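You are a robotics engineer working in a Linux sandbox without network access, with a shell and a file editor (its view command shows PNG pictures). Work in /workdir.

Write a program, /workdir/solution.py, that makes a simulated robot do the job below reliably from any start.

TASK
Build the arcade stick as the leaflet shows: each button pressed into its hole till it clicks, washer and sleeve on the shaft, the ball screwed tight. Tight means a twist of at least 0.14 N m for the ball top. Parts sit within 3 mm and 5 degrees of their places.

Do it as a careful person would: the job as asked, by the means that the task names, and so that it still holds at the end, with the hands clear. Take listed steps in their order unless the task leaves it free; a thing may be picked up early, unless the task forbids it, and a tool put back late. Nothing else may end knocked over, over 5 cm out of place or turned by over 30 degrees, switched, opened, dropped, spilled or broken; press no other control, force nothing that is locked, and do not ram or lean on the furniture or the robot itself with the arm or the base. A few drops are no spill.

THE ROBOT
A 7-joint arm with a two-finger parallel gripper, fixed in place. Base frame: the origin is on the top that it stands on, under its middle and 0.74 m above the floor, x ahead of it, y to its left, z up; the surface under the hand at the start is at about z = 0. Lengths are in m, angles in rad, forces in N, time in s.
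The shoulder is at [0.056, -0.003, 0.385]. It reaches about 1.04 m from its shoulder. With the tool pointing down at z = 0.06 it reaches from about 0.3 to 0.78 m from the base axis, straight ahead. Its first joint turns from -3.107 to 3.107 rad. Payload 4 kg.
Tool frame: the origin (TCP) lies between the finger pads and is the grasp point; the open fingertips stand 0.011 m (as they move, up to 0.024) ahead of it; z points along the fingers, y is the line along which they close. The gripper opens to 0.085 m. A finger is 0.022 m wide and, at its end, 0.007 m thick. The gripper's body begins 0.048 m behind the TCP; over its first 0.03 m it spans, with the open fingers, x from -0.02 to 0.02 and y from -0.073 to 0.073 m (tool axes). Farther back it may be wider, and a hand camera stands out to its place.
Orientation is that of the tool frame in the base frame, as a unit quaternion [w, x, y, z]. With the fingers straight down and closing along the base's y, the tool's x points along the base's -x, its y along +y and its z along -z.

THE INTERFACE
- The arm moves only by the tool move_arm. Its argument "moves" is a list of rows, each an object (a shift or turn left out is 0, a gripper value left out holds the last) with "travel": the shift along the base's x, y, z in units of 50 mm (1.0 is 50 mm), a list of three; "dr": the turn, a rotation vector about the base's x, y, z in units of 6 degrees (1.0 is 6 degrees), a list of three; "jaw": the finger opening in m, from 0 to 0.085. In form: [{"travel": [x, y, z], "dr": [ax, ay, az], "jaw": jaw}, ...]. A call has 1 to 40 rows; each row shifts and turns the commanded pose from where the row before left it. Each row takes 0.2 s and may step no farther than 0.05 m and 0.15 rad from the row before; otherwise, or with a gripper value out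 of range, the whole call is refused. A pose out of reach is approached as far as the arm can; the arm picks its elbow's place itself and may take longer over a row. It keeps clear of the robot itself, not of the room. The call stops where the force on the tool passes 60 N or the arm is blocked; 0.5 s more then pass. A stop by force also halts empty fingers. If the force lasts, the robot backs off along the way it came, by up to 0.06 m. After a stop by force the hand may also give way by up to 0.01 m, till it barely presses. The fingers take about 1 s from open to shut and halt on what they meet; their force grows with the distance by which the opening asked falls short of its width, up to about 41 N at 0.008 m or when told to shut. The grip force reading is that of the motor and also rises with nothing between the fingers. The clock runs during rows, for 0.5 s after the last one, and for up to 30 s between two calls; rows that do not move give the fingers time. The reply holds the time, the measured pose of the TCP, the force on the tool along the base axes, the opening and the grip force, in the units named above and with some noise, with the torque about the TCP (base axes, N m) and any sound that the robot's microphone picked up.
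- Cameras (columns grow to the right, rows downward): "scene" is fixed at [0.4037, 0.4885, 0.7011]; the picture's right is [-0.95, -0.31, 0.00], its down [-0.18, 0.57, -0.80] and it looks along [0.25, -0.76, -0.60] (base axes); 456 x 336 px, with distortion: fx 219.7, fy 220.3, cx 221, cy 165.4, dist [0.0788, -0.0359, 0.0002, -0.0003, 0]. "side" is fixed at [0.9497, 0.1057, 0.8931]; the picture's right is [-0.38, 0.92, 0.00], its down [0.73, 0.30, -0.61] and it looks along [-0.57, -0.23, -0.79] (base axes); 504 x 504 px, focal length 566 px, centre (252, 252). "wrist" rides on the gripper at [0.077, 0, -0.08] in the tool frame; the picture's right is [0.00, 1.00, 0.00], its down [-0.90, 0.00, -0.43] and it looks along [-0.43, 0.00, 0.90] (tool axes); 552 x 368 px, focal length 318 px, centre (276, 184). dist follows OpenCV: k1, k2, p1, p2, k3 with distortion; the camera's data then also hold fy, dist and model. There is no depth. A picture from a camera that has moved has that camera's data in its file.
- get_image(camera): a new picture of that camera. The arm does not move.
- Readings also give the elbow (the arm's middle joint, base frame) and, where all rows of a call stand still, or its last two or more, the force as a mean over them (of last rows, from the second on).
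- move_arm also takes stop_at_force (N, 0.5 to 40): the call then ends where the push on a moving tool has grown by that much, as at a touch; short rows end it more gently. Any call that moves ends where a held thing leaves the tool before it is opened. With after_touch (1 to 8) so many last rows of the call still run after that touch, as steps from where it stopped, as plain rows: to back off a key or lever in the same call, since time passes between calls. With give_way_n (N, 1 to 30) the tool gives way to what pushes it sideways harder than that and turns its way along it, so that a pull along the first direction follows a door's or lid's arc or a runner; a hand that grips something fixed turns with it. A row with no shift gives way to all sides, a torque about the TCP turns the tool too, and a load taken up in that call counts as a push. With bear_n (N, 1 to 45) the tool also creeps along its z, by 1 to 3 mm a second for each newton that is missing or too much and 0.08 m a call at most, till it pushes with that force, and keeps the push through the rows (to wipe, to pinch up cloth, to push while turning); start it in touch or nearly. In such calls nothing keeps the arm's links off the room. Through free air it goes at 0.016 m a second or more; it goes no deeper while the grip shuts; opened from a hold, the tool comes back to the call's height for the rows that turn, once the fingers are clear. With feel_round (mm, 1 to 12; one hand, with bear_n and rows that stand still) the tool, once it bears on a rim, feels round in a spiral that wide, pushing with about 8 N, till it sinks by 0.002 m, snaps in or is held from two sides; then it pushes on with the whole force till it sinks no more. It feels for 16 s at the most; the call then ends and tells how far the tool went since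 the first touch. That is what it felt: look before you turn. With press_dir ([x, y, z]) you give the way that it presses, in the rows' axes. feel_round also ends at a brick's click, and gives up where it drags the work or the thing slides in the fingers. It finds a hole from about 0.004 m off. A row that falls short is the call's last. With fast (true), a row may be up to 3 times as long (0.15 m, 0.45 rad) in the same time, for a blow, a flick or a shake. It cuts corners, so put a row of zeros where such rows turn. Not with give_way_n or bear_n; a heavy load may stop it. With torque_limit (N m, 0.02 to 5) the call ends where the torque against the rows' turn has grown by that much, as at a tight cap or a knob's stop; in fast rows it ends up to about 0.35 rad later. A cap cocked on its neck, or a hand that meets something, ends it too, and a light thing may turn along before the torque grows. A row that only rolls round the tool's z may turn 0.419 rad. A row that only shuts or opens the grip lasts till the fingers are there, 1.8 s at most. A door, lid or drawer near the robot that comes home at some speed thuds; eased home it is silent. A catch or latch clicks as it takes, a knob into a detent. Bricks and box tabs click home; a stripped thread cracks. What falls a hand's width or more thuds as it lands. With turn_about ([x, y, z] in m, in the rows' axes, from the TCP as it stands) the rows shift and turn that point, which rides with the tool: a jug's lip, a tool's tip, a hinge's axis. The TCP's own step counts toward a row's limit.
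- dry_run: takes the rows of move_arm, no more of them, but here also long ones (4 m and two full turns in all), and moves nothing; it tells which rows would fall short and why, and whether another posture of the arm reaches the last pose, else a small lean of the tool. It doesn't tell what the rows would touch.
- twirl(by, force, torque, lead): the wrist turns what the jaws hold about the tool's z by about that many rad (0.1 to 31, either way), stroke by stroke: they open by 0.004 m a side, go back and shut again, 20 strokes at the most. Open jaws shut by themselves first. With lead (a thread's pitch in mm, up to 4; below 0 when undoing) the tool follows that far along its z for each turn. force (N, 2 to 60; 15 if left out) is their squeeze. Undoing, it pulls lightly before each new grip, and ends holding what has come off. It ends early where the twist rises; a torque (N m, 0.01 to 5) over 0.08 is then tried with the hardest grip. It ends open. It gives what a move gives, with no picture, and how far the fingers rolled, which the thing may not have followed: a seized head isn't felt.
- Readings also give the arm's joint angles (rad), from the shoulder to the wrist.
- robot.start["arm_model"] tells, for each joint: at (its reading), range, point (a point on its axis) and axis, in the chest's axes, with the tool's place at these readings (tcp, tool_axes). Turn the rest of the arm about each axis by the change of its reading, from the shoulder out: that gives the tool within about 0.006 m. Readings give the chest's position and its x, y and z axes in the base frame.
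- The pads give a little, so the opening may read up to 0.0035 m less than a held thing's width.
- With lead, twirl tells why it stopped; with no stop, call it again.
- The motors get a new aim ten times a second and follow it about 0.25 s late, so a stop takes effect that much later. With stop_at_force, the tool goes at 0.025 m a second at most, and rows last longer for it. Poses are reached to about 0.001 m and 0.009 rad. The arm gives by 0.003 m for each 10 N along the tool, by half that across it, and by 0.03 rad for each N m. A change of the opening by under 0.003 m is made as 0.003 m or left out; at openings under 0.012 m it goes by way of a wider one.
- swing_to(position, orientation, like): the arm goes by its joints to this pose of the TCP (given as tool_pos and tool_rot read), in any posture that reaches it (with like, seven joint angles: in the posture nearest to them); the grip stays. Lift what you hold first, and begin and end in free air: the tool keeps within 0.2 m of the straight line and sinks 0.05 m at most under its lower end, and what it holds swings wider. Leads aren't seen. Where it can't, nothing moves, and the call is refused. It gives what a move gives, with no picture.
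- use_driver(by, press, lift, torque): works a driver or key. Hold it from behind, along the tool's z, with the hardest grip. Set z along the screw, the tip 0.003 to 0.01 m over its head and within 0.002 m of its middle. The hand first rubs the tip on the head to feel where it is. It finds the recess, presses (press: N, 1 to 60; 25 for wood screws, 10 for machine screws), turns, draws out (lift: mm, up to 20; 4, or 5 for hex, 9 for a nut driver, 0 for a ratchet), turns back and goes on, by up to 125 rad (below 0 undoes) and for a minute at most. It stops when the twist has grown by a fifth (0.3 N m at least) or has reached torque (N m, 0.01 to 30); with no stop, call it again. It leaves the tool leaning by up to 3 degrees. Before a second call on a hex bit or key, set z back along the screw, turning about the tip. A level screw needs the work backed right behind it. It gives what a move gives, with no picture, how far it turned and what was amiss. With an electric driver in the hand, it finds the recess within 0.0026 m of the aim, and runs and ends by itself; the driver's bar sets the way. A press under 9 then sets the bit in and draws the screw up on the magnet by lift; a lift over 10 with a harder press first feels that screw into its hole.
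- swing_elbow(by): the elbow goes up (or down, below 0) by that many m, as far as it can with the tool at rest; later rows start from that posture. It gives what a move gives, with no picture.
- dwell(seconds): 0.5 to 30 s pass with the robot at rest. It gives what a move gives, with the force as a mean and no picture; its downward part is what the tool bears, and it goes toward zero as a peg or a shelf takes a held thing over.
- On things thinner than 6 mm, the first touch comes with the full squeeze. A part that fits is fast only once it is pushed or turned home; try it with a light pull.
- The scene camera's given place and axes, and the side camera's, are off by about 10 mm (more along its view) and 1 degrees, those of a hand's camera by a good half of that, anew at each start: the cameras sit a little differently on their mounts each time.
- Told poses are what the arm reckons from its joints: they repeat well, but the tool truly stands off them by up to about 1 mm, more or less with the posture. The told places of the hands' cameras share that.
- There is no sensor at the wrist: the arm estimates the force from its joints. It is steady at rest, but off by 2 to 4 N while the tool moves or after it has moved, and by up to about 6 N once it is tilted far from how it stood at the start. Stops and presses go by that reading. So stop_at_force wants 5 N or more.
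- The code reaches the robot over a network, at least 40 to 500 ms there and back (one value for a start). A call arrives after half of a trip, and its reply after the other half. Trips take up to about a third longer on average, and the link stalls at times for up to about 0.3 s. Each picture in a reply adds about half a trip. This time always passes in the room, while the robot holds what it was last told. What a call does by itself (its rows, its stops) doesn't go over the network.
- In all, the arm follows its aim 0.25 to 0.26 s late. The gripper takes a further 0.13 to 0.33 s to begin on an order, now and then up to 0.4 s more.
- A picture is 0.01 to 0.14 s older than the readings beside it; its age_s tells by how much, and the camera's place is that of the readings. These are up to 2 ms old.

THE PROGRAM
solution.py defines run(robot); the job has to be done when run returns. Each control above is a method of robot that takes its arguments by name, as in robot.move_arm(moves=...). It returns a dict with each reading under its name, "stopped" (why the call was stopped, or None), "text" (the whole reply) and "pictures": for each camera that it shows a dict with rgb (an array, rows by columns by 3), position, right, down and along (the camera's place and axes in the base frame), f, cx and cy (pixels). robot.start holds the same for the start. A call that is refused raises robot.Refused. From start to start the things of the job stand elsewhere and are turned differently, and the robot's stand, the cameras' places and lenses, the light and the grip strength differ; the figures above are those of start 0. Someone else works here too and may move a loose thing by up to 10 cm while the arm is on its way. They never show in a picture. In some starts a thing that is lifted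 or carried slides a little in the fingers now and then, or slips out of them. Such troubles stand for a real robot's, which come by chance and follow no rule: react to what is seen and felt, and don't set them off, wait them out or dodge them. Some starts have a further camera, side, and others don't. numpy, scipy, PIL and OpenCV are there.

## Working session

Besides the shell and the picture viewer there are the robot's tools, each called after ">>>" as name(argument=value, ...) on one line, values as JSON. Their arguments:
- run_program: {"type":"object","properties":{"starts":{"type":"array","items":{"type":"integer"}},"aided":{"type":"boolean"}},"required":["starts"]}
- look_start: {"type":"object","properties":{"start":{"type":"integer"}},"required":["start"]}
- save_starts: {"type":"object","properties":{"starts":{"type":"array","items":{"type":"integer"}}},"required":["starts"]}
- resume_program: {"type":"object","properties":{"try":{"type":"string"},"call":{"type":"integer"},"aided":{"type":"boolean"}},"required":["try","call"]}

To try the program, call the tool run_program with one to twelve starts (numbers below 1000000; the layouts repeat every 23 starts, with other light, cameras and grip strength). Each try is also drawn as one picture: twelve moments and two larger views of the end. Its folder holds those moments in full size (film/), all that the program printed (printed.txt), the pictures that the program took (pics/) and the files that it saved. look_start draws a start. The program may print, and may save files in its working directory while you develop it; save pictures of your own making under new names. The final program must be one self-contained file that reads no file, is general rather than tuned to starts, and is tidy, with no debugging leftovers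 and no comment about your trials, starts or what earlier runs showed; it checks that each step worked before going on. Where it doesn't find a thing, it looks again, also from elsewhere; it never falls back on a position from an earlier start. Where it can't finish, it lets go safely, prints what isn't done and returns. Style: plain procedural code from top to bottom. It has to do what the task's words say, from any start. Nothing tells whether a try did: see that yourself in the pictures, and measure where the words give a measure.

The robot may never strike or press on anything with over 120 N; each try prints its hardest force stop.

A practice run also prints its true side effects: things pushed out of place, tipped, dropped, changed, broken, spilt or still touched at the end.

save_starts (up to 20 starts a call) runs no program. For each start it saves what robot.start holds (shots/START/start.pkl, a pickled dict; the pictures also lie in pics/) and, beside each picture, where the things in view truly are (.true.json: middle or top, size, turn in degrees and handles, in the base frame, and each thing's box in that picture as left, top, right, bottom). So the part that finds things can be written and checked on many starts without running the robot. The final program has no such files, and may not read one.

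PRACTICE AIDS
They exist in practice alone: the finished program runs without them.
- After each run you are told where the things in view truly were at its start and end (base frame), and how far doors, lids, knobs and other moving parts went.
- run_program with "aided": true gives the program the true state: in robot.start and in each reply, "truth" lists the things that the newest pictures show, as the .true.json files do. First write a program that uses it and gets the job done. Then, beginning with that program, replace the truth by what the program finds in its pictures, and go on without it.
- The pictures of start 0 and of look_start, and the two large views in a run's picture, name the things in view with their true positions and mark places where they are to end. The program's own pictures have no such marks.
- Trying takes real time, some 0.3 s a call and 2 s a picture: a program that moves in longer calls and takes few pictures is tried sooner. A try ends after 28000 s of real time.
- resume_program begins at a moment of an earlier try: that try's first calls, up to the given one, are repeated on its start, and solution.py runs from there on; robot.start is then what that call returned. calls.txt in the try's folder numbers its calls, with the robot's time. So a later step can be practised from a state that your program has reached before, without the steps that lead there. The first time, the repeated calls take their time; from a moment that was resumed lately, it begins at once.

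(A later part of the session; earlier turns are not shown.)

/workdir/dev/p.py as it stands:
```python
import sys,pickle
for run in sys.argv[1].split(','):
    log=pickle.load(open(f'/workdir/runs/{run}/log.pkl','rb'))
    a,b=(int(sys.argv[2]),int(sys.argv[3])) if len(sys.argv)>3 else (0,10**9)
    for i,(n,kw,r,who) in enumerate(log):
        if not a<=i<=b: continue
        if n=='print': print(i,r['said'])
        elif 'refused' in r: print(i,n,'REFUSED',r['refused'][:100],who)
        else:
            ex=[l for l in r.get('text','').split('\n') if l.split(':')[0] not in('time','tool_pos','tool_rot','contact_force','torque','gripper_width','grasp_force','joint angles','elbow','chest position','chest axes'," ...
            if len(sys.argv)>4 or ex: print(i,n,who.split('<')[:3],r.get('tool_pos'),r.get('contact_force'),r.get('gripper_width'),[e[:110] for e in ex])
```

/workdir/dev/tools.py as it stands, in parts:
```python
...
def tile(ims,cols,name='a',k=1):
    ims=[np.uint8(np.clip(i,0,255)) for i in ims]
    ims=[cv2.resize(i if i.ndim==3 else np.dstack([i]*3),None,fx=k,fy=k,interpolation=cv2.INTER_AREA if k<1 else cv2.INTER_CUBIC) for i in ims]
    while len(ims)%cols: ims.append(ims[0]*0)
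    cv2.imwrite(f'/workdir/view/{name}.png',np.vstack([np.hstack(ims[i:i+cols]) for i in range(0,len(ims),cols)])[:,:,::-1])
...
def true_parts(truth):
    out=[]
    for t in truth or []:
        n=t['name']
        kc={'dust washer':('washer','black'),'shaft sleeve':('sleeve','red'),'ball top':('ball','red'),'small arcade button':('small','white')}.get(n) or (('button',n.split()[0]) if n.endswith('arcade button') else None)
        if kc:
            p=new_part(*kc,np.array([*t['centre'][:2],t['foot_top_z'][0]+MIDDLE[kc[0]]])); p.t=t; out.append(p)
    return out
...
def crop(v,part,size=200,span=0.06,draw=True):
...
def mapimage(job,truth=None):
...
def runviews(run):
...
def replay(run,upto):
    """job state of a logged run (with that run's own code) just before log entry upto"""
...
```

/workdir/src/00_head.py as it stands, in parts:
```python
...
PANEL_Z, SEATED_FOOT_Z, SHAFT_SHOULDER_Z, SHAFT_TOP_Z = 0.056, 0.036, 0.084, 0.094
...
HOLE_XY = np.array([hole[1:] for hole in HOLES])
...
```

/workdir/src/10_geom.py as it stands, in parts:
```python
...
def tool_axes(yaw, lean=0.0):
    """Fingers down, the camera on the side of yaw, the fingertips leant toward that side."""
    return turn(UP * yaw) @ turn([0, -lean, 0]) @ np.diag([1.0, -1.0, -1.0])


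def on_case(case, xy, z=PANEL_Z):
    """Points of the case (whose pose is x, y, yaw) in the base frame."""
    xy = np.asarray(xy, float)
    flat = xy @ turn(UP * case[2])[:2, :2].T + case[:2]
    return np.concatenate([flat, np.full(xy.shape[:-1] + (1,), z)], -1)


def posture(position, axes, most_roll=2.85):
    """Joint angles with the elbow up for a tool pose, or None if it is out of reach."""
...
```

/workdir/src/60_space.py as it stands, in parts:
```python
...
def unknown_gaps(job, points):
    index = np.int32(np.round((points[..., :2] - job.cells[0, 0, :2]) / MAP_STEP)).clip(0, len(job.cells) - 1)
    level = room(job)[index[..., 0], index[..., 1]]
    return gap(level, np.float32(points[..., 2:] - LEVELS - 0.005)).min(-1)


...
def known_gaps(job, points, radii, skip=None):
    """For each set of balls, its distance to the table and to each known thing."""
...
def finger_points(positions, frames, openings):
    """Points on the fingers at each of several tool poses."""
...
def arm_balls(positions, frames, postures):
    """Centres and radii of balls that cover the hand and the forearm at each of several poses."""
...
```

>>> run_program(starts=[8,9,10,11,13,15,16,17], aided=true)

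```text
start 8: the program ran to its end; ended at 394 s after 223 calls; force stops 0; side effects: none; picture: runs/015_start8/film.png
truly, at the start (base frame, m): arcade stick case middle [0.472, -0.166, 0.047], turned -96.0 degrees; dust washer middle [0.698, -0.311, 0.016], turned -72.0 degrees; shaft sleeve middle [0.781, -0.274, 0.012], turned 112.0 degrees; red arcade button middle [0.316, -0.16, 0.014], turned 24.0 degrees; yellow arcade button middle [0.704, -0.096, 0.014], turned -117.0 degrees; green arcade button middle [0.246, -0.166, 0.014], turned -126.0 degrees; blue arcade button middle [0.273, -0.331, 0.014], turned -119.0 degrees; blue arcade button middle [0.209, -0.302, 0.014], turned 99.0 degrees; green arcade button middle [0.641, -0.212, 0.014], turned 31.0 degrees; yellow arcade button middle [0.227, -0.435, 0.014], turned -7.0 degrees; red arcade button middle [0.416, -0.36, 0.014], turned -155.0 degrees; small arcade button middle [0.313, -0.386, 0.014], turned -9.0 degrees; ball top middle [0.507, -0.394, 0.016], turned 81.0 degrees; black lotion pump middle [0.133, -0.315, 0.111], slid to -0.0 (shut 0.0, open 0.006); red mist button middle [0.085, -0.32, 0.111], slid to -0.0 (shut 0.0, open 0.005); black lotion top middle [0.133, -0.32, 0.053], turned 90.0 degrees
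truly, at the end (base frame, m): arcade stick case middle [0.472, -0.166, 0.047], turned -96.0 degrees; dust washer middle [0.698, -0.311, 0.016], turned -72.0 degrees; shaft sleeve middle [0.781, -0.274, 0.012], turned 112.0 degrees; red arcade button middle [0.481, -0.151, 0.051], turned -15.0 degrees; yellow arcade button middle [0.493, -0.192, 0.051], turned 147.0 degrees; green arcade button middle [0.659, -0.033, 0.014], turned -88.0 degrees; blue arcade button middle [0.273, -0.331, 0.014], turned -119.0 degrees; blue arcade button middle [0.209, -0.302, 0.014], turned 99.0 degrees; green arcade button middle [0.641, -0.212, 0.014], turned 31.0 degrees; yellow arcade button middle [0.227, -0.435, 0.014], turned -7.0 degrees; red arcade button middle [0.416, -0.36, 0.014], turned -155.0 degrees; small arcade button middle [0.539, -0.157, 0.051], turned -131.0 degrees; ball top middle [0.507, -0.394, 0.016], turned 81.0 degrees; washer rest middle [0.698, -0.311, 0.007], turned -72.0 degrees
truly, parts that move: black lotion pump slides from 0 (shut) to 6 (open) mm: -0 at the start, -0 to -0 on the way, -0 at the end; red mist button slides from 0 (shut) to 5 (open) mm: -0 at the start, -0 to -0 on the way, -0 at the end
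Not done: green button 4, blue button 5, blue button 6, green button 7, yellow button 8, red button 9, washer, sleeve, ball

start 9: the program ran to its end; ended at 781 s after 445 calls; force stops 0; side effects: none; picture: runs/015_start9/film.png
truly, at the start (base frame, m): arcade stick case middle [0.511, -0.267, 0.047], turned -93.0 degrees; dust washer middle [0.748, -0.284, 0.016], turned -99.0 degrees; shaft sleeve middle [0.35, -0.17, 0.012], turned 83.0 degrees; red arcade button middle [0.211, -0.197, 0.014], turned -10.0 degrees; yellow arcade button middle [0.742, -0.102, 0.014], turned -135.0 degrees; green arcade button middle [0.434, -0.031, 0.014], turned 154.0 degrees; blue arcade button middle [0.362, -0.389, 0.014], turned 100.0 degrees; blue arcade button middle [0.243, -0.352, 0.014], turned 145.0 degrees; green arcade button middle [0.796, -0.407, 0.014], turned -141.0 degrees; yellow arcade button middle [0.297, -0.185, 0.014], turned -161.0 degrees; red arcade button middle [0.275, -0.263, 0.014], turned 68.0 degrees; small arcade button middle [0.326, -0.332, 0.014], turned 40.0 degrees; ball top middle [0.73, -0.191, 0.016], turned 153.0 degrees; black lotion pump middle [0.133, -0.315, 0.111], slid to -0.0 (shut 0.0, open 0.006); red mist button middle [0.085, -0.32, 0.111], slid to -0.0 (shut 0.0, open 0.005); black lotion top middle [0.133, -0.32, 0.053], turned 90.0 degrees
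truly, at the end (base frame, m): arcade stick case middle [0.511, -0.268, 0.047], turned -93.0 degrees; dust washer middle [0.748, -0.284, 0.016], turned -99.0 degrees; shaft sleeve middle [0.35, -0.17, 0.012], turned 83.0 degrees; red arcade button middle [0.52, -0.252, 0.051], turned -39.0 degrees; yellow arcade button middle [0.487, -0.33, 0.051], turned -170.0 degrees; green arcade button middle [0.531, -0.333, 0.051], turned -108.0 degrees; blue arcade button middle [0.476, -0.249, 0.051], turned 83.0 degrees; blue arcade button middle [0.523, -0.372, 0.051], turned -102.0 degrees; green arcade button middle [0.49, -0.29, 0.051], turned 147.0 degrees; yellow arcade button middle [0.534, -0.293, 0.051], turned 166.0 degrees; red arcade button middle [0.327, -0.331, 0.019], turned -119.0 degrees; small arcade button middle [0.578, -0.256, 0.051], turned 30.0 degrees; ball top middle [0.73, -0.191, 0.016], turned 153.0 degrees; washer rest middle [0.748, -0.284, 0.007], turned -99.0 degrees; arcade stick leaflet middle [0.515, -0.551, 0.133], turned -179.0 degrees
truly, parts that move: black lotion pump slides from 0 (shut) to 6 (open) mm: -0 at the start, -0 to -0 on the way, -0 at the end; red mist button slides from 0 (shut) to 5 (open) mm: -0 at the start, -0 to -0 on the way, -0 at the end; teal mist button slides from 0 (shut) to 5 (open) mm: -0 at the start, -0 to -0 on the way, -0 at the end; long pump slides from 0 (shut) to 20 (open) mm: -0 at the start, -0 to -0 on the way, -0 at the end
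Not done: red button 9, washer, sleeve, ball

start 10: the program ran to its end; ended at 834 s after 378 calls; force stops 0; side effects: none; picture: runs/015_start10/film.png
truly, at the start (base frame, m): arcade stick case middle [0.525, -0.255, 0.047], turned 180.0 degrees; dust washer middle [0.758, -0.273, 0.016], turned -70.0 degrees; shaft sleeve middle [0.605, -0.121, 0.012], turned 118.0 degrees; red arcade button middle [0.313, -0.137, 0.014], turned -167.0 degrees; yellow arcade button middle [0.767, -0.387, 0.014], turned 103.0 degrees; green arcade button middle [0.323, -0.28, 0.014], turned 169.0 degrees; blue arcade button middle [0.423, -0.41, 0.014], turned -31.0 degrees; blue arcade button middle [0.288, -0.209, 0.014], turned 115.0 degrees; green arcade button middle [0.878, -0.284, 0.014], turned -133.0 degrees; yellow arcade button middle [0.414, -0.073, 0.014], turned -66.0 degrees; red arcade button middle [0.367, -0.012, 0.014], turned -69.0 degrees; small arcade button middle [0.223, -0.403, 0.014], turned 117.0 degrees; ball top middle [0.503, -0.026, 0.016], turned 35.0 degrees
truly, at the end (base frame, m): arcade stick case middle [0.525, -0.255, 0.047], turned 180.0 degrees; dust washer middle [0.613, -0.251, 0.058], turned -100.0 degrees; shaft sleeve middle [0.613, -0.251, 0.071], turned 1.0 degrees; red arcade button middle [0.541, -0.263, 0.051], turned 122.0 degrees; yellow arcade button middle [0.501, -0.279, 0.051], turned 158.0 degrees; green arcade button middle [0.501, -0.235, 0.051], turned -167.0 degrees; blue arcade button middle [0.421, -0.273, 0.051], turned -145.0 degrees; blue arcade button middle [0.541, -0.219, 0.051], turned 21.0 degrees; green arcade button middle [0.461, -0.279, 0.051], turned -148.0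 degrees; yellow arcade button middle [0.461, -0.235, 0.051], turned -30.0 degrees; red arcade button middle [0.421, -0.229, 0.051], turned -90.0 degrees; small arcade button middle [0.541, -0.321, 0.051], turned -31.0 degrees; ball top middle [0.613, -0.251, 0.1], turned 14.0 degrees; washer rest middle [0.758, -0.273, 0.007], turned -70.0 degrees; arcade stick leaflet middle [0.507, -0.558, 0.133], turned -180.0 degrees
truly, parts that move: black lotion pump slides from 0 (shut) to 6 (open) mm: -0 at the start, -0 to -0 on the way, -0 at the end; red mist button slides from 0 (shut) to 5 (open) mm: -0 at the start, -0 to -0 on the way, -0 at the end; teal mist button slides from 0 (shut) to 5 (open) mm: -0 at the start, -0 to -0 on the way, -0 at the end
The arcade stick is built.

start 11: the program ran to its end; ended at 1002 s after 527 calls; force stops 0; side effects: none; picture: runs/015_start11/film.png
truly, at the start (base frame, m): arcade stick case middle [0.51, -0.263, 0.047], turned 178.0 degrees; dust washer middle [0.784, -0.3, 0.016], turned -112.0 degrees; shaft sleeve middle [0.809, -0.412, 0.012], turned 6.0 degrees; red arcade button middle [0.273, -0.233, 0.014], turned 147.0 degrees; yellow arcade button middle [0.648, -0.083, 0.014], turned 58.0 degrees; green arcade button middle [0.325, -0.31, 0.014], turned 173.0 degrees; blue arcade button middle [0.286, -0.103, 0.014], turned -97.0 degrees; blue arcade button middle [0.201, -0.165, 0.014], turned 84.0 degrees; green arcade button middle [0.777, -0.156, 0.014], turned -107.0 degrees; yellow arcade button middle [0.372, -0.069, 0.014], turned 132.0 degrees; red arcade button middle [0.255, -0.342, 0.014], turned -40.0 degrees; small arcade button middle [0.279, -0.428, 0.014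], turned 97.0 degrees; ball top middle [0.571, -0.089, 0.016], turned -25.0 degrees; arcade stick leaflet middle [0.547, -0.554, 0.133], turned -179.0 degrees; black lotion pump middle [0.183, -0.315, 0.111], slid to -0.0 (shut 0.0, open 0.006); black lotion top middle [0.183, -0.32, 0.053], turned 90.0 degrees
truly, at the end (base frame, m): arcade stick case middle [0.51, -0.263, 0.047], turned 178.0 degrees; dust washer middle [0.598, -0.263, 0.058], turned -114.0 degrees; shaft sleeve middle [0.598, -0.263, 0.071], turned -65.0 degrees; red arcade button middle [0.526, -0.272, 0.051], turned 144.0 degrees; yellow arcade button middle [0.447, -0.241, 0.051], turned 98.0 degrees; green arcade button middle [0.487, -0.242, 0.051], turned -125.0 degrees; blue arcade button middle [0.405, -0.277, 0.051], turned -89.0 degrees; blue arcade button middle [0.528, -0.228, 0.051], turned 64.0 degrees; green arcade button middle [0.445, -0.285, 0.051], turned -105.0 degrees; yellow arcade button middle [0.485, -0.286, 0.051], turned 180.0 degrees; red arcade button middle [0.407, -0.233, 0.051], turned -45.0 degrees; small arcade button middle [0.523, -0.33, 0.051], turned 31.0 degrees; ball top middle [0.598, -0.263, 0.102], turned 81.0 degrees; long pump middle [-0.228, -0.343, 0.2], slid to -0.0 (shut 0.0, open 0.02); teal mist button middle [0.087, -0.32, 0.111], slid to -0.0 (shut 0.0, open 0.005); bamboo caddy middle [-0.038, -0.22, 0.015], turned 180.0 degrees
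truly, parts that move: black lotion pump slides from 0 (shut) to 6 (open) mm: -0 at the start, -0 to -0 on the way, -0 at the end; red mist button slides from 0 (shut) to 5 (open) mm: -0 at the start, -0 to -0 on the way, -0 at the end; teal mist button slides from 0 (shut) to 5 (open) mm: -0 at the start, -0 to -0 on the way, -0 at the end; long pump slides from 0 (shut) to 20 (open) mm: -0 at the start, -0 to -0 on the way, -0 at the end
Not done: ball

start 13: the program ran to its end; ended at 839 s after 364 calls; force stops 0; side effects: none; picture: runs/015_start13/film.png
truly, at the start (base frame, m): arcade stick case middle [0.539, -0.247, 0.047], turned 178.0 degrees; dust washer middle [0.776, -0.374, 0.016], turned -78.0 degrees; shaft sleeve middle [0.732, -0.21, 0.012], turned 119.0 degrees; red arcade button middle [0.465, -0.077, 0.014], turned -100.0 degrees; yellow arcade button middle [0.683, -0.399, 0.014], turned -66.0 degrees; green arcade button middle [0.33, -0.128, 0.014], turned 175.0 degrees; blue arcade button middle [0.45, -0.398, 0.014], turned -106.0 degrees; blue arcade button middle [0.252, -0.386, 0.014], turned 103.0 degrees; green arcade button middle [0.564, -0.026, 0.014], turned 40.0 degrees; yellow arcade button middle [0.325, -0.21, 0.014], turned -25.0 degrees; red arcade button middle [0.661, -0.081, 0.014], turned -149.0 degrees; small arcade button middle [0.245, -0.244, 0.014], turned 50.0 degrees; ball top middle [0.655, -0.012, 0.016], turned -95.0 degrees; black lotion pump middle [0.183, -0.315, 0.111], slid to -0.0 (shut 0.0, open 0.006); teal cover middle [0.2, -0.22, 0.014], turned -90.0 degrees; black lotion top middle [0.183, -0.32, 0.053], turned 90.0 degrees
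truly, at the end (base frame, m): arcade stick case middle [0.54, -0.247, 0.047], turned 178.0 degrees; dust washer middle [0.627, -0.246, 0.058], turned -114.0 degrees; shaft sleeve middle [0.627, -0.246, 0.071], turned 102.0 degrees; red arcade button middle [0.555, -0.256, 0.051], turned -126.0 degrees; yellow arcade button middle [0.476, -0.224, 0.051], turned -142.0 degrees; green arcade button middle [0.516, -0.226, 0.051], turned -169.0 degrees; blue arcade button middle [0.557, -0.212, 0.051], turned 77.0 degrees; blue arcade button middle [0.435, -0.261, 0.051], turned 22.0 degrees; green arcade button middle [0.475, -0.268, 0.051], turned 94.0 degrees; yellow arcade button middle [0.515, -0.27, 0.051], turned 0.0 degrees; red arcade button middle [0.437, -0.217, 0.051], turned -127.0 degrees; small arcade button middle [0.553, -0.313, 0.051], turned 25.0 degrees; ball top middle [0.628, -0.246, 0.1], turned -95.0 degrees; washer rest middle [0.776, -0.374, 0.007], turned -78.0 degrees; arcade stick leaflet middle [0.525, -0.539, 0.133], turned 180.0 degrees
truly, parts that move: black lotion pump slides from 0 (shut) to 6 (open) mm: -0 at the start, -0 to -0 on the way, -0 at the end; red mist button slides from 0 (shut) to 5 (open) mm: -0 at the start, -0 to -0 on the way, -0 at the end
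The arcade stick is built.

start 15: the program ran to its end; ended at 265 s after 147 calls; force stops 0; side effects: none; picture: runs/015_start15/film.png
truly, at the start (base frame, m): arcade stick case middle [0.475, -0.205, 0.047], turned 180.0 degrees; dust washer middle [0.703, -0.24, 0.016], turned -103.0 degrees; shaft sleeve middle [0.832, -0.231, 0.012], turned -112.0 degrees; red arcade button middle [0.519, 0.006, 0.014], turned -140.0 degrees; yellow arcade button middle [0.576, -0.348, 0.014], turned 138.0 degrees; green arcade button middle [0.387, 0.025, 0.014], turned -131.0 degrees; blue arcade button middle [0.206, -0.357, 0.014], turned 7.0 degrees; blue arcade button middle [0.4, -0.034, 0.014], turned -2.0 degrees; green arcade button middle [0.75, -0.121, 0.014], turned -27.0 degrees; yellow arcade button middle [0.255, -0.296, 0.014], turned 133.0 degrees; red arcade button middle [0.289, -0.183, 0.014], turned -127.0 degrees; small arcade button middle [0.233, -0.229, 0.014], turned -20.0 degrees; ball top middle [0.676, 0.012, 0.016], turned -132.0 degrees
truly, at the end (base frame, m): arcade stick case middle [0.475, -0.205, 0.047], turned 180.0 degrees; dust washer middle [0.703, -0.24, 0.016], turned -103.0 degrees; shaft sleeve middle [0.832, -0.231, 0.012], turned -112.0 degrees; red arcade button middle [0.519, 0.006, 0.014], turned -140.0 degrees; yellow arcade button middle [0.576, -0.348, 0.014], turned 138.0 degrees; green arcade button middle [0.387, 0.025, 0.014], turned -131.0 degrees; blue arcade button middle [0.206, -0.357, 0.014], turned 7.0 degrees; blue arcade button middle [0.4, -0.034, 0.014], turned -2.0 degrees; green arcade button middle [0.75, -0.121, 0.014], turned -27.0 degrees; yellow arcade button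 middle [0.255, -0.296, 0.014], turned 133.0 degrees; red arcade button middle [0.289, -0.183, 0.014], turned -127.0 degrees; small arcade button middle [0.68, -0.073, 0.014], turned -32.0 degrees; ball top middle [0.676, 0.012, 0.016], turned -132.0 degrees; washer rest middle [0.703, -0.24, 0.007], turned -103.0 degrees
truly, parts that move: red mist button slides from 0 (shut) to 5 (open) mm: -0 at the start, -0 to -0 on the way, -0 at the end; black lotion pump slides from 0 (shut) to 6 (open) mm: -0 at the start, -0 to -0 on the way, -0 at the end
Not done: white button 1, red button 2, yellow button 3, green button 4, blue button 5, blue button 6, green button 7, yellow button 8, red button 9, washer, sleeve, ball

start 16: the program ran to its end; ended at 864 s after 402 calls; force stops 0; side effects: none; picture: runs/015_start16/film.png
truly, at the start (base frame, m): arcade stick case middle [0.475, -0.255, 0.047], turned 180.0 degrees; dust washer middle [0.662, -0.219, 0.016], turned -91.0 degrees; shaft sleeve middle [0.78, -0.105, 0.012], turned 48.0 degrees; red arcade button middle [0.454, -0.091, 0.014], turned -158.0 degrees; yellow arcade button middle [0.781, -0.203, 0.014], turned 86.0 degrees; green arcade button middle [0.231, -0.37, 0.014], turned 47.0 degrees; blue arcade button middle [0.379, -0.406, 0.014], turned -166.0 degrees; blue arcade button middle [0.293, -0.389, 0.014], turned 76.0 degrees; green arcade button middle [0.68, -0.344, 0.014], turned 27.0 degrees; yellow arcade button middle [0.353, -0.085, 0.014], turned -13.0 degrees; red arcade button middle [0.227, -0.265, 0.014], turned 146.0 degrees; small arcade button middle [0.176, -0.143, 0.014], turned -5.0 degrees; ball top middle [0.524, -0.089, 0.016], turned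 -56.0 degrees; black lotion pump middle [0.133, -0.315, 0.111], slid to -0.0 (shut 0.0, open 0.006); red mist button middle [0.085, -0.32, 0.111], slid to -0.0 (shut 0.0, open 0.005); black lotion top middle [0.133, -0.32, 0.053], turned 90.0 degrees
truly, at the end (base frame, m): arcade stick case middle [0.475, -0.255, 0.047], turned -180.0 degrees; dust washer middle [0.563, -0.251, 0.058], turned -128.0 degrees; shaft sleeve middle [0.563, -0.251, 0.071], turned 31.0 degrees; red arcade button middle [0.491, -0.263, 0.051], turned -123.0 degrees; yellow arcade button middle [0.411, -0.235, 0.051], turned 97.0 degrees; green arcade button middle [0.411, -0.279, 0.051], turned -8.0 degrees; blue arcade button middle [0.491, -0.219, 0.051], turned 44.0 degrees; blue arcade button middle [0.371, -0.273, 0.051], turned 19.0 degrees; green arcade button middle [0.451, -0.235, 0.051], turned 87.0 degrees; yellow arcade button middle [0.451, -0.279, 0.051], turned 48.0 degrees; red arcade button middle [0.371, -0.229, 0.051], turned 123.0 degrees; small arcade button middle [0.491, -0.321, 0.051], turned 18.0 degrees; ball top middle [0.563, -0.251, 0.1], turned -20.0 degrees; washer rest middle [0.662, -0.219, 0.007], turned -91.0 degrees; arcade stick leaflet middle [0.465, -0.545, 0.133], turned 180.0 degrees
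truly, parts that move: black lotion pump slides from 0 (shut) to 6 (open) mm: -0 at the start, -0 to -0 on the way, -0 at the end; red mist button slides from 0 (shut) to 5 (open) mm: -0 at the start, -0 to -0 on the way, -0 at the end
The arcade stick is built.

start 17: the program ran to its end; ended at 570 s after 315 calls; force stops 0; side effects: none; picture: runs/015_start17/film.png
truly, at the start (base frame, m): arcade stick case middle [0.416, -0.224, 0.047], turned 179.0 degrees; dust washer middle [0.642, -0.264, 0.016], turned -89.0 degrees; shaft sleeve middle [0.583, -0.041, 0.012], turned 48.0 degrees; red arcade button middle [0.401, -0.032, 0.014], turned -34.0 degrees; yellow arcade button middle [0.643, -0.347, 0.014], turned 84.0 degrees; green arcade button middle [0.315, -0.358, 0.014], turned -90.0 degrees; blue arcade button middle [0.202, -0.26, 0.014], turned 41.0 degrees; blue arcade button middle [0.197, -0.199, 0.014], turned 111.0 degrees; green arcade button middle [0.743, -0.256, 0.014], turned 102.0 degrees; yellow arcade button middle [0.328, 0.023, 0.014], turned 134.0 degrees; red arcade button middle [0.29, -0.063, 0.014], turned 143.0 degrees; small arcade button middle [0.164, -0.423, 0.014], turned -1.0 degrees; ball top middle [0.715, -0.125, 0.016], turned -36.0 degrees
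truly, at the end (base frame, m): arcade stick case middle [0.416, -0.224, 0.047], turned 179.0 degrees; dust washer middle [0.642, -0.264, 0.016], turned -89.0 degrees; shaft sleeve middle [0.583, -0.041, 0.012], turned 48.0 degrees; red arcade button middle [0.401, -0.032, 0.014], turned -34.0 degrees; yellow arcade button middle [0.392, -0.248, 0.051], turned 9.0 degrees; green arcade button middle [0.315, -0.358, 0.014], turned -90.0 degrees; blue arcade button middle [0.182, -0.245, 0.016], turned 49.0 degrees; blue arcade button middle [0.312, -0.241, 0.051], turned 102.0 degrees; green arcade button middle [0.352, -0.247, 0.051], turned 13.0 degrees; yellow arcade button middle [0.328, 0.023, 0.014], turned 134.0 degrees; red arcade button middle [0.432, -0.232, 0.051], turned 176.0 degrees; small arcade button middle [0.432, -0.29, 0.051], turned 63.0 degrees; ball top middle [0.715, -0.125, 0.016], turned -36.0 degrees; black lotion pump middle [0.083, -0.265, 0.111], slid to -0.0 (shut 0.0, open 0.006); black lotion top middle [0.083, -0.27, 0.053], turned 90.0 degrees; red mist button middle [0.035, -0.27, 0.111], slid to -0.0 (shut 0.0, open 0.005)
truly, parts that move: black lotion pump slides from 0 (shut) to 6 (open) mm: -0 at the start, -0 to -0 on the way, -0 at the end; red mist button slides from 0 (shut) to 5 (open) mm: -0 at the start, -0 to -0 on the way, -0 at the end
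Not done: blue button 6, green button 7, yellow button 8, red button 9, washer, sleeve, ball
```

```bash
cd /workdir && python dev/s.py 015 | cut -c1-170
```

```text
== 015_start8 calls 224 pics 47 feel 0 grasps 10 refused 0 reach 0 Not done: green button 4, blue button 5,
== 015_start9 calls 446 pics 116 feel 0 grasps 27 refused 0 reach 0 Not done: red button 9, washer, sleeve, 
   91 NOTE caught button 0.053
   out 152 after 1.5s [ 79.2 -40.6   8.7]
   153 LOST button 0.0
   425 ['heard: thud'] swing<<genexpr><travel<first_reachable
   out 425 after 5.2s [ 33.8 -30.6  13.4]
   427 LOST button 0.0
== 015_start10 calls 379 pics 79 feel 0 grasps 16 refused 0 reach 0 The arcade stick is built.
   61 NOTE caught small 0.0518
   106 NOTE caught button 0.0536
   205 NOTE caught button 0.0556
== 015_start11 calls 528 pics 136 feel 0 grasps 22 refused 0 reach 0 Not done: ball
   56 NOTE caught small 0.0565
   234 NOTE caught button 0.052
   352 NOTE caught button 0.0531
   356 NOTE caught button 0.0533
   360 NOTE caught button 0.0565
   464 NOTE slid
== 015_start13 calls 365 pics 64 feel 0 grasps 14 refused 0 reach 0 The arcade stick is built.
   55 NOTE caught small 0.0543
   59 NOTE caught small 0.0528
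   63 NOTE caught small 0.0566
   67 NOTE caught small 0.0531
   71 NOTE caught small 0.0538
   75 NOTE caught small 0.0565
   79 NOTE caught small 0.0565
   119 NOTE caught button 0.0523
   230 NOTE caught button 0.0538
   234 NOTE caught button 0.0532
   238 NOTE caught button 0.0568
   242 NOTE caught button 0.053
   246 NOTE caught button 0.0537
   250 NOTE caught button 0.0568
   254 NOTE caught button 0.0569
== 015_start15 calls 148 pics 34 feel 0 grasps 7 refused 0 reach 0 Not done: white button 1, red button 2, 
== 015_start16 calls 403 pics 89 feel 0 grasps 18 refused 0 reach 0 The arcade stick is built.
   58 NOTE caught small 0.0532
   166 NOTE caught button 0.0526
   170 NOTE caught button 0.0533
   174 NOTE caught button 0.0565
   220 NOTE caught button 0.0537
   224 NOTE caught button 0.054
   228 NOTE caught button 0.0565
== 015_start17 calls 316 pics 92 feel 0 grasps 13 refused 0 reach 0 Not done: blue button 6, green button 7,
   120 NOTE caught button 0.0524
   out 259 after 1.5s [ 20.2 -26.1   8.8]
   260 LOST button 0.0
```

```bash
cd /workdir && python dev/p.py 015_start15 | cut -c1-150 | head -40; python dev/p.py 015_start8 130 300 | cut -c1-150 | head -24; cd dev; python off.py 015_start13 | grep -B0 CAUGHT;  python off.py 015_start16 | grep CAUGHT;  python off.py 015_start11 | grep CAUGHT
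```

```text
29 STEP white button 1 61.2
35 grasp [-0.93  0.86  0.    2.39  0.   -0.1   1.05] lean 0.0 doubt 0.019
37 seen white small [ 0.2313 -0.2276  0.02  ] [0. 0. 1.] 0.87
40 seen white small [ 0.2307 -0.2279  0.02  ] [0. 0. 1.] 0.78
51 hold [ 0.4  0.  18.3] ([-0.2, 0.4, 18.3], 0.0, 0.61) ([-2.3, 0.1, 21.0], -0.03, 0.68)
58 grasp [-0.12  1.15  0.    1.14 -0.    0.85  0.17] lean 0.0 doubt 0.139
60 seen white small [ 0.6771 -0.0722  0.02  ] [0. 0. 1.] 0.88
63 seen white small [ 0.6772 -0.0726  0.02  ] [0. 0. 1.] 0.9
71 hold [ 0.5  0.  17.1] ([0.9, 0.5, 17.1], 0.0, 0.62) ([-1.1, 0.5, 19.4], -0.04, 0.67)
78 grasp [-0.12  1.16  0.    1.13 -0.    0.85  0.17] lean 0.0 doubt 0.137
80 seen white small [ 0.6769 -0.0728  0.02  ] [0. 0. 1.] 0.89
83 seen white small [ 0.677  -0.0728  0.02  ] [0. 0. 1.] 0.89
91 hold [ 0.5  0.  18.8] ([0.8, 0.7, 18.8], 0.0, 0.63) ([-1.0, 0.7, 21.4], -0.03, 0.68)
98 grasp [-0.12  1.16  0.    1.13 -0.    0.85  0.17] lean 0.0 doubt 0.137
100 seen white small [ 0.6773 -0.0727  0.02  ] [0. 0. 1.] 0.89
103 seen white small [ 0.6774 -0.0729  0.02  ] [0. 0. 1.] 0.9
111 hold [ 0.6 -0.  18.6] ([-0.0, 0.6, 18.6], 0.0, 0.63) ([-1.9, 0.6, 21.0], -0.03, 0.68)
118 grasp [-0.12  1.15  0.    1.14 -0.    0.85  0.17] lean 0.0 doubt 0.14
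120 seen white small [ 0.677 -0.073  0.02 ] [0. 0. 1.] 0.9
123 seen white small [ 0.6771 -0.0728  0.02  ] [0. 0. 1.] 0.91
131 hold [ 0.7 -0.  17.6] ([0.8, 0.6, 17.6], 0.0, 0.63) ([-1.4, 0.5, 20.4], -0.03, 0.68)
133 move_arm ['slide', 'lower', 'set_down'] [0.6762, -0.0725, 0.0376] [-1.9, 0.9, 3.2] 0.0267 ['stopped in row 9: the force on the tool changed by as 
138 grasp [-0.12  1.15  0.    1.14 -0.    0.85  0.17] lean 0.0 doubt 0.14
140 seen white small [ 0.6769 -0.0729  0.02  ] [0. 0. 1.] 0.89
143 seen white small [ 0.6773 -0.0728  0.02  ] [0. 0. 1.] 0.89
151 hold [ 0.7  0.  18.2] ([0.5, 0.6, 18.2], -0.0, 0.63) ([-1.5, 0.7, 21.0], -0.04, 0.69)
153 move_arm ['slide', 'lower', 'set_down'] [0.6764, -0.0723, 0.0382] [0.0, -0.1, 1.4] 0.0267 ['stopped in row 9: the force on the tool changed by as 
158 grasp [-0.12  1.15  0.    1.14 -0.    0.85  0.17] lean 0.0 doubt 0.14
160 seen white small [ 0.6768 -0.0725  0.02  ] [0. 0. 1.] 0.89
163 seen white small [ 0.6769 -0.073   0.02  ] [0. 0. 1.] 0.89
171 hold [-0.1  0.  18.3] ([-0.3, 0.6, 18.3], -0.0, 0.62) ([-2.7, 0.5, 21.4], -0.04, 0.68)
173 move_arm ['slide', 'lower', 'set_down'] [0.6767, -0.0726, 0.0383] [-0.5, 1.3, 2.6] 0.0267 ['stopped in row 9: the force on the tool changed by as 
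177 Not done: white button 1, red button 2, yellow button 3, green button 4, blue button 5, blue button 6, green button 7, yellow button 8, red button
134 move_arm ['slide', 'lower', 'touch_height'] [0.4925, -0.1914, 0.0888] [0.8, 0.5, 1.3] 0.0 ['heard: snap', 'stopped in row 24: the force on the too
135 pressed 2 -0.0 True
137 STEP green button 4 210.9
142 grasp [-0.73  0.86  0.    2.41  0.   -0.03  0.  ] lean -0.1 doubt 0.034
144 seen green button [ 0.2449 -0.1647  0.02  ] [0. 0. 1.] 0.99
147 seen green button [ 0.2445 -0.1647  0.02  ] [0. 0. 1.] 0.93
157 hold [-0.2 -0.  17.5] ([-1.5, -0.5, 17.5], -0.1, 0.68) ([-3.6, -0.5, 20.5], -0.12, 0.88)
159 move_arm ['slide', 'lower', 'set_down'] [0.6595, -0.033, 0.0376] [0.6, -0.5, 0.2] 0.0328 ['stopped in row 9: the force on the tool changed by as m
164 grasp [-0.05  1.11  0.    1.25 -0.    0.78  0.  ] lean 0.0 doubt 0.13
166 seen green button [ 0.6585 -0.0323  0.02  ] [0. 0. 1.] 0.95
169 seen green button [ 0.6579 -0.0321  0.02  ] [0. 0. 1.] 0.97
177 hold [ 0.7  0.  17.7] ([-0.2, -0.3, 17.7], 0.0, 0.83) ([-1.5, -0.4, 19.2], -0.02, 0.91)
184 grasp [-0.05  1.11  0.    1.25 -0.    0.78  0.  ] lean 0.0 doubt 0.133
186 seen green button [ 0.658  -0.0322  0.02  ] [0. 0. 1.] 0.96
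189 seen green button [ 0.6578 -0.0324  0.02  ] [0. 0. 1.] 0.98
197 hold [ 0.5  0.  17.5] ([-0.0, -0.2, 17.5], 0.0, 0.77) ([-1.5, -0.5, 19.5], -0.02, 0.89)
199 move_arm ['slide', 'lower', 'set_down'] [0.6569, -0.0328, 0.0377] [1.2, 1.5, 1.5] 0.0328 ['stopped in row 9: the force on the tool changed by as m
204 grasp [-0.05  1.11  0.    1.25 -0.    0.78  0.  ] lean 0.0 doubt 0.133
206 seen green button [ 0.658 -0.032  0.02 ] [0. 0. 1.] 0.93
209 seen green button [ 0.6574 -0.0319  0.02  ] [0. 0. 1.] 0.97
217 hold [ 0.1 -0.  18.2] ([-0.5, -0.7, 18.2], 0.0, 0.81) ([-1.3, -0.6, 19.0], -0.02, 0.89)
219 move_arm ['slide', 'lower', 'set_down'] [0.6575, -0.033, 0.038] [1.8, 0.7, -0.4] 0.0328 ['stopped in row 9: the force on the tool changed by as mu
224 grasp [-0.05  1.11  0.    1.25 -0.    0.78 -0.  ] lean 0.0 doubt 0.13
226 seen green button [ 0.6584 -0.032   0.02  ] [0. 0. 1.] 0.94
   53 white small 0 lean -0.3 off [ 2.7 -0. ] case err [0.4 1.4] rest [ 2.3 -1.4] tilt 0.0 CAUGHT
   117 red button 1 lean 0.0 off [2.4 0.6] case err [-0.3  0.8] rest [ 2.7 -0.2] tilt 0.0 CAUGHT
--
   228 blue button 4 lean -0.4 off [1.9 1.7] case err [0.1 2.4] rest [ 1.8 -0.6] tilt 0.0 CAUGHT
   56 white small 0 lean -0.3 off [2.2 0. ] case err [-0.4 -0.7] rest [2.6 0.7] tilt 0.0 CAUGHT
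   164 green button 3 lean -0.3 off [0.6 1.3] case err [-0.8 -0.4] rest [1.5 1.6] tilt 0.0 CAUGHT
   218 blue button 4 lean -0.2 off [ 3.1 -0.4] case err [-0.6 -0.6] rest [3.8 0.2] tilt 0.0 CAUGHT
   54 white small 0 lean -0.3 off [2.3 0.7] case err [-1.7  0.6] rest [3.9 0.2] tilt 0.0 CAUGHT
   232 blue button 5 lean -0.2 off [ 2.5 -0.3] case err [ 0.4 -1.1] rest [2.1 0.8] tilt 0.0 CAUGHT
   350 red button 8 lean -0.3 off [2.6 0.2] case err [-1.6 -0.5] rest [4.2 0.8] tilt 0.0 CAUGHT
```

```bash
cd /workdir/dev && cat > t.py <<'EOF'
from tools import *
job=replay('015_start15',50)
place=HOLE_XY[0]; spots=[(on_case(job.case,place,PANEL_Z-.008+.02),0)]
opts=[]
for yaw in np.arange(0,36,3)*np.pi/18:
    axes=tool_axes(yaw,0); p=spots[0][0]-axes@job.held.centre; q=posture(p,axes)
    if q is None: continue
    tips=finger_points(p[None],axes[None],[.027,.033]); c,r=arm_balls(p[None],axes[None],q[None])
    print(round(yaw,2),known_gaps(job,tips,0.).min().round(4),known_gaps(job,c,r).min().round(4),unknown_gaps(job,tips).min().round(4),(unknown_gaps(job,c)-r).min().round(4))
job2=replay('015_start8',156)
tile([mapimage(job),mapimage(job2)],2)
EOF
python t.py
```

```text
0.0 -0.0046 0.0473 0.0948 0.0773
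0.52 -0.0065 0.0473 0.094 0.078
1.05 -0.0066 0.0473 0.0992 0.0956
1.57 -0.005 0.0473 0.1203 0.0918
2.09 -0.002 0.0473 0.115 0.0907
3.14 -0.0047 0.0473 0.0948 0.0767
3.67 -0.0065 0.0473 0.094 0.078
4.19 -0.0065 0.0473 0.0992 0.0754
4.71 -0.005 0.0473 0.1203 0.0468
5.24 -0.0021 0.0473 0.115 0.054
5.76 -0.0017 0.0473 0.0969 0.0826
```

View /workdir/view/a.png

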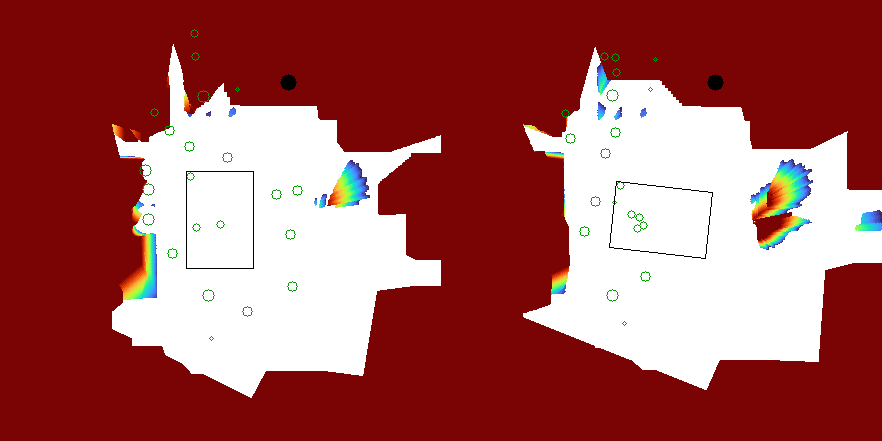

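```bash
cd /workdir && python dev/p.py 015_start17 245 400 | cut -c1-150 | head -40; echo; python dev/p.py 015_start9 410 600 | cut -c1-150 | head -50; echo;  python dev/p.py 015_start11 520 700 | cut -c1-170 | head -50
```

```text
245 pressed 4 -0.0001 True
247 STEP blue button 6 344.1
250 grasp [-1.07  0.85  0.    2.35  0.   -0.06  1.22] lean 0.0 doubt 0.079
252 seen blue button [ 0.2024 -0.261   0.02  ] [0. 0. 1.] 0.92
255 seen blue button [ 0.2021 -0.2609  0.02  ] [0. 0. 1.] 0.95
259 move_arm ['slide', 'pick_up', 'fetch'] [0.2024, -0.2608, 0.0883] [-0.3, 0.2, -0.7] 0.0 ['stopped in row 4: the held thing left the tool; the comma
260 LOST button 0.0
283 grasp [-1.1   0.86  0.    2.42  0.   -0.14  0.87] lean 0.0 doubt 0.031
285 seen blue button [ 0.1783 -0.2409  0.0165] [-0.75  0.65  0.11] 0.88
308 grasp [-1.1   0.86  0.    2.42  0.   -0.14  1.05] lean 0.0 doubt 0.022
310 seen blue button [ 0.1785 -0.2415  0.0165] [-0.75  0.65  0.11] 0.89
333 grasp [-1.1   0.86  0.    2.42  0.   -0.14  1.05] lean 0.0 doubt 0.033
335 seen blue button [ 0.178  -0.2413  0.0165] [-0.76  0.64  0.11] 0.87
357 grasp [-0.95  0.87  0.    2.27  0.73  0.2  -0.01] lean -0.2 doubt 0.024
359 seen blue button [ 0.1791 -0.241   0.0165] [-0.72  0.68  0.11] 0.81
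385 grasp [-1.1   0.86  0.    2.42  0.   -0.14  0.87] lean 0.0 doubt 0.033
387 seen blue button [ 0.1785 -0.2409  0.0165] [-0.73  0.67  0.11] 0.86
389 Not done: blue button 6, green button 7, yellow button 8, red button 9, washer, sleeve, ball

410 grasp [-0.56  0.94  0.    2.06  0.83  0.48  0.27] lean -0.4 doubt 0.027
412 seen red button [ 0.2757 -0.2637  0.02  ] [0. 0. 1.] 0.87
414 grasp [-0.89  0.85  0.    2.21 -0.    0.07  0.  ] lean 0.0 doubt 0.047
416 seen red button [ 0.2756 -0.2627  0.02  ] [0. 0. 1.] 0.87
419 seen red button [ 0.2755 -0.2623  0.02  ] [0. 0. 1.] 0.95
425 swing_to ['swing', '', 'genexpr>'] [0.3375, -0.3061, 0.1338] [-1.6, 0.3, -0.9] 0.0 ['heard: thud', 'stopped: the held thing left the tool; the com
427 LOST button 0.0
450 grasp [-0.28  1.35  0.    0.63 -0.    1.15 -0.  ] lean 0.0 doubt 0.145
452 seen red ball [ 0.7309 -0.1911  0.0148] [0. 0. 1.] 0.95
458 grasp [-0.89  0.9   0.    1.93 -0.    0.31 -0.  ] lean 0.0 doubt 0.044
460 seen red sleeve [ 0.3196 -0.3296  0.0067] [0.54 0.84 0.  ] 0.7
483 grasp [-0.28  1.35  0.    0.63 -0.    1.15  0.  ] lean 0.0 doubt 0.142
485 seen red ball [ 0.7309 -0.191   0.0148] [0. 0. 1.] 0.96
491 grasp [-0.89  0.9   0.    1.93 -0.    0.31  0.  ] lean 0.0 doubt 0.044
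493 seen red sleeve [ 0.3203 -0.3294  0.0067] [0.54 0.84 0.  ] 0.71
516 grasp [-0.28  1.35  0.    0.64 -0.    1.15  0.  ] lean 0.0 doubt 0.173
518 seen red ball [ 0.7307 -0.1907  0.0148] [0. 0. 1.] 0.93
524 grasp [-0.89  0.9   0.    1.92 -0.    0.32  0.35] lean 0.0 doubt 0.053
526 seen red button [ 0.3281 -0.3314  0.02  ] [0. 0. 1.] 0.64
529 seen red ball [ 0.3263 -0.3306  0.0148] [0. 0. 1.] 0.59
537 grasp [-2.5   0.88  0.    2.02 -0.    0.24 -0.17] lean 0.0 doubt 0.048
543 grasp [-2.05  0.87  0.    2.42  0.3  -0.05 -0.45] lean -0.1 doubt 0.032
567 grasp [-0.28  1.35  0.    0.64 -0.    1.15  0.52] lean 0.0 doubt 0.059
569 seen red ball [ 0.7312 -0.1913  0.0148] [0. 0. 1.] 0.94
571 Not done: red button 9, washer, sleeve, ball

525 hold [-0.1 -0.  14.9] ([-0.7, -0.4, 14.9], 0.0, 0.75) ([-1.6, -0.2, 15.7], 0.01, 0.78)
526 case [ 0.5075 -0.2629  3.1004  0.0553] shift [  0.6   1.1 -15.8]
529 hold [-0.7 -0.4 14.9] ([-0.8, -0.1, 14.9], -0.0, 0.69) ([-3.9, -0.1, 19.7], -0.09, 0.7)
530 case [ 0.5075 -0.2631  3.1011  0.0552] shift [ 0.1  0.3 -6.6]
532 move_arm ['slide', 'lower', 'push_in'] [0.5967, -0.2629, 0.12] [3.5, 0.5, 1.9] 0.0347 ['stopped in row 7: the force on the tool changed by as much as was asked; the c
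533 pushed to 0.0903 of 0.089 [3.5, 0.5, 1.9]
534 twirl ['screw_on_ball', 'run', 'run'] [0.5977, -0.2628, 0.124] [6.0, -0.4, 1.4] 0.0513 ['fingers rolled: 14.992', 'strokes: 6']
535 twirl None [ 0.5977 -0.2628  0.124 ]
536 twirl ['screw_on_ball', 'run', 'run'] [0.5983, -0.2623, 0.1277] [2.8, -0.7, 1.4] 0.0507 ['fingers rolled: 13.439', 'strokes: 5']
537 twirl None [ 0.5983 -0.2623  0.1277]
538 twirl ['screw_on_ball', 'run', 'run'] [0.598, -0.2626, 0.1411] [4.7, -1.0, 1.0] 0.0 ['fingers rolled: 2.077', 'strokes: 2', 'stopped: the grip shut on nothing']
539 twirl the grip shut on nothing [ 0.598  -0.2626  0.1411]
540 move_arm ['slide', 'rise_to', 'screw_on_ball'] [0.5974, -0.2622, 0.1695] [3.2, 0.1, 0.6] 0.0 ['stopped in row 1: the held thing left the tool; the commanded pose is n
544 move_arm ['slide', 'lower', 'touch_height'] [0.5961, -0.2625, 0.1413] [2.2, -1.0, 3.5] 0.0 ['stopped in row 15: the force on the tool changed by as much as was asked;
545 ball proud 0.0008
547 STEP ball 802.4
569 grasp [-0.45  1.    0.    1.34 -0.    0.81 -0.17] lean 0.0 doubt 0.141
571 seen red ball [ 0.5833 -0.2578  0.0708] [0. 0. 1.] 0.6
574 grasp [-0.58  0.78  0.    1.88 -0.    0.48  0.17] lean 0.0 doubt 0.173
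576 seen red button [ 0.4076 -0.234   0.0646] [ 0.  0. -1.] 0.68
598 grasp [-0.45  1.    0.    1.34 -0.    0.81 -0.35] lean 0.0 doubt 0.143
600 seen red sleeve [ 0.5703 -0.2525  0.0627] [0.43 0.9  0.  ] 0.64
623 grasp [-2.11  0.86  0.    2.39  0.   -0.01 -0.  ] lean -0.1 doubt 0.037
630 grasp [-0.49  1.03  0.    1.21 -0.    0.89 -1.05] lean 0.0 doubt 0.081
632 seen red sleeve [ 0.597  -0.2738  0.0682] [0. 0. 1.] 0.65
635 grasp [-0.42  1.01  0.    1.31 -0.    0.82 -1.05] lean 0.0 doubt 0.121
637 seen red ball [ 0.5954 -0.2483  0.0708] [0. 0. 1.] 0.6
640 grasp [-0.6   0.78  0.    1.89 -0.    0.47 -0.  ] lean 0.0 doubt 0.138
642 seen red sleeve [ 0.4139 -0.2394  0.0627] [0.69 0.72 0.  ] 0.73
685 grasp [-2.11  0.86  0.    2.38  0.    0.   -0.  ] lean -0.1 doubt 0.031
688 Not done: ball
```

```bash
cd /workdir && for r in 015_start10 015_start13 015_start16 014_start4 014_start5 014_start7 014_start14; do echo $r; python dev/p.py $r | grep -A14 -B1 "twirl \[" | grep -v "twirl None\|twirl the\|touch_h\|built" | sed "s/\['screw_on_ball', 'run', 'run'\]//" | cut -c1-150; done; cd dev; cat > t.py <<'EOF'
from tools import *
ims=[]
log,get=runviews('015_start9')
for i in (459,525,528):
    v=get(i); p=[p for p in true_parts(v.truth) if p.colour=='red' and p.kind=='button' and p.centre[2]<.04][0]; print(p.t); ims.append(crop(v,p,300,.09,False))
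log,get=runviews('015_start17')
v=get(284); p=[p for p in true_parts(v.truth) if p.colour=='blue' and p.centre[2]<.04][0]; print(p.t); ims.append(crop(v,p,300,.09,False))
tile(ims,4)
EOF
python t.py
```

```text
015_start10
506 pushed to 0.0899 of 0.089 [1.5, -1.5, 1.1]
507 twirl  [0.6133, -0.2513, 0.1187] [-0.1, 0.1, -1.5] 0.0513 ['fingers rolled: 14.992', 'strokes: 6']
509 twirl  [0.6129, -0.2513, 0.1171] [2.2, -0.5, -2.5] 0.0513 ['fingers rolled: 13.439', 'strokes: 5']
511 twirl  [0.6121, -0.2516, 0.1165] [1.6, 0.1, -1.4] 0.0507 ['fingers rolled: 8.762', 'strokes: 5', 'stopped: the twist at the wrist rose to the torq
518 ball proud 0.0002
015_start13
510 pushed to 0.0903 of 0.089 [-0.4, 1.5, 1.8]
511 twirl  [0.6274, -0.2465, 0.1192] [1.0, 1.6, -0.2] 0.0492 ['fingers rolled: 14.992', 'strokes: 6']
513 twirl  [0.6277, -0.2466, 0.118] [0.9, 1.0, -0.3] 0.0504 ['fingers rolled: 13.439', 'strokes: 5']
515 twirl  [0.6276, -0.2466, 0.1159] [0.4, 0.3, 0.6] 0.0499 ['fingers rolled: 8.866', 'strokes: 5', 'stopped: the twist at the wrist rose to the torqu
522 ball proud -0.0001
015_start16
538 pushed to 0.0903 of 0.089 [-0.5, 1.0, 3.7]
539 twirl  [0.5631, -0.2506, 0.1179] [0.3, -0.6, 1.7] 0.0512 ['fingers rolled: 14.992', 'strokes: 6']
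541 twirl  [0.563, -0.2503, 0.116] [-1.3, -0.8, 1.5] 0.0508 ['fingers rolled: 13.614', 'strokes: 5']
543 twirl  [0.5641, -0.25, 0.1142] [-0.2, -0.9, -1.2] 0.0512 ['fingers rolled: 8.762', 'strokes: 5', 'stopped: the twist at the wrist rose to the torq
550 ball proud -0.0003
014_start4
819 pushed to 0.0902 of 0.089 [-0.6, 2.7, 2.2]
820 twirl  [0.6817, 0.3272, 0.1185] [1.0, 0.6, -0.8] 0.0504 ['fingers rolled: 14.992', 'strokes: 6']
822 twirl  [0.6812, 0.3268, 0.116] [0.1, 0.9, -0.5] 0.0504 ['fingers rolled: 13.09', 'strokes: 5']
824 twirl  [0.6812, 0.3271, 0.1153] [0.5, -0.3, -0.2] 0.05 ['fingers rolled: 9.634', 'strokes: 6', 'stopped: the twist at the wrist rose to the torque
831 ball proud -0.001
014_start5
541 pushed to 0.0902 of 0.089 [-0.2, 0.9, 2.4]
542 twirl  [0.513, -0.2512, 0.1181] [0.2, 0.2, -0.5] 0.0508 ['fingers rolled: 14.992', 'strokes: 6']
544 twirl  [0.5128, -0.251, 0.1164] [0.5, 0.6, 0.0] 0.0508 ['fingers rolled: 13.614', 'strokes: 5']
546 twirl  [0.5136, -0.251, 0.1153] [1.0, -0.4, -0.5] 0.0512 ['fingers rolled: 8.762', 'strokes: 5', 'stopped: the twist at the wrist rose to the torq
553 ball proud -0.0006
014_start7
580 pushed to 0.0906 of 0.089 [0.0, -1.6, 0.0]
581 twirl  [0.2647, -0.5384, 0.1183] [0.0, -0.3, -0.1] 0.0508 ['fingers rolled: 14.992', 'strokes: 6']
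583 twirl  [0.2651, -0.5389, 0.1159] [-0.6, 0.0, 0.2] 0.0508 ['fingers rolled: 13.439', 'strokes: 5']
585 twirl  [0.2652, -0.5381, 0.1143] [0.3, -0.5, -0.3] 0.0512 ['fingers rolled: 8.954', 'strokes: 5', 'stopped: the twist at the wrist rose to the tor
592 ball proud -0.0009
014_start14
581 pushed to 0.0902 of 0.089 [0.0, 2.8, -0.6]
582 twirl  [0.3212, 0.0637, 0.1182] [1.7, -1.5, 2.2] 0.0508 ['fingers rolled: 14.992', 'strokes: 6']
584 twirl  [0.3214, 0.0645, 0.1166] [1.2, -1.0, 1.8] 0.0508 ['fingers rolled: 14.137', 'strokes: 6']
586 twirl  [0.3204, 0.0636, 0.1147] [0.9, 0.3, 0.4] 0.0511 ['fingers rolled: 8.308', 'strokes: 5', 'stopped: the twist at the wrist rose to the torque
593 ball proud -0.0006
{'name': 'red arcade button', 'centre': [0.327, -0.331, 0.019], 'size': [0.033, 0.033, 0.029], 'yaw': -119.0, 'tilt': 118, 'foot_top_z': [-0.005, 0.043]}
{'name': 'red arcade button', 'centre': [0.327, -0.331, 0.019], 'size': [0.033, 0.033, 0.029], 'yaw': -119.0, 'tilt': 118, 'foot_top_z': [-0.005, 0.043]}
{'name': 'red arcade button', 'centre': [0.327, -0.331, 0.019], 'size': [0.033, 0.033, 0.029], 'yaw': -119.0, 'tilt': 118, 'foot_top_z': [-0.005, 0.043]}
{'name': 'blue arcade button', 'centre': [0.182, -0.245, 0.016], 'size': [0.033, 0.033, 0.029], 'yaw': 49.0, 'tilt': 83, 'foot_top_z': [-0.004, 0.036]}
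```

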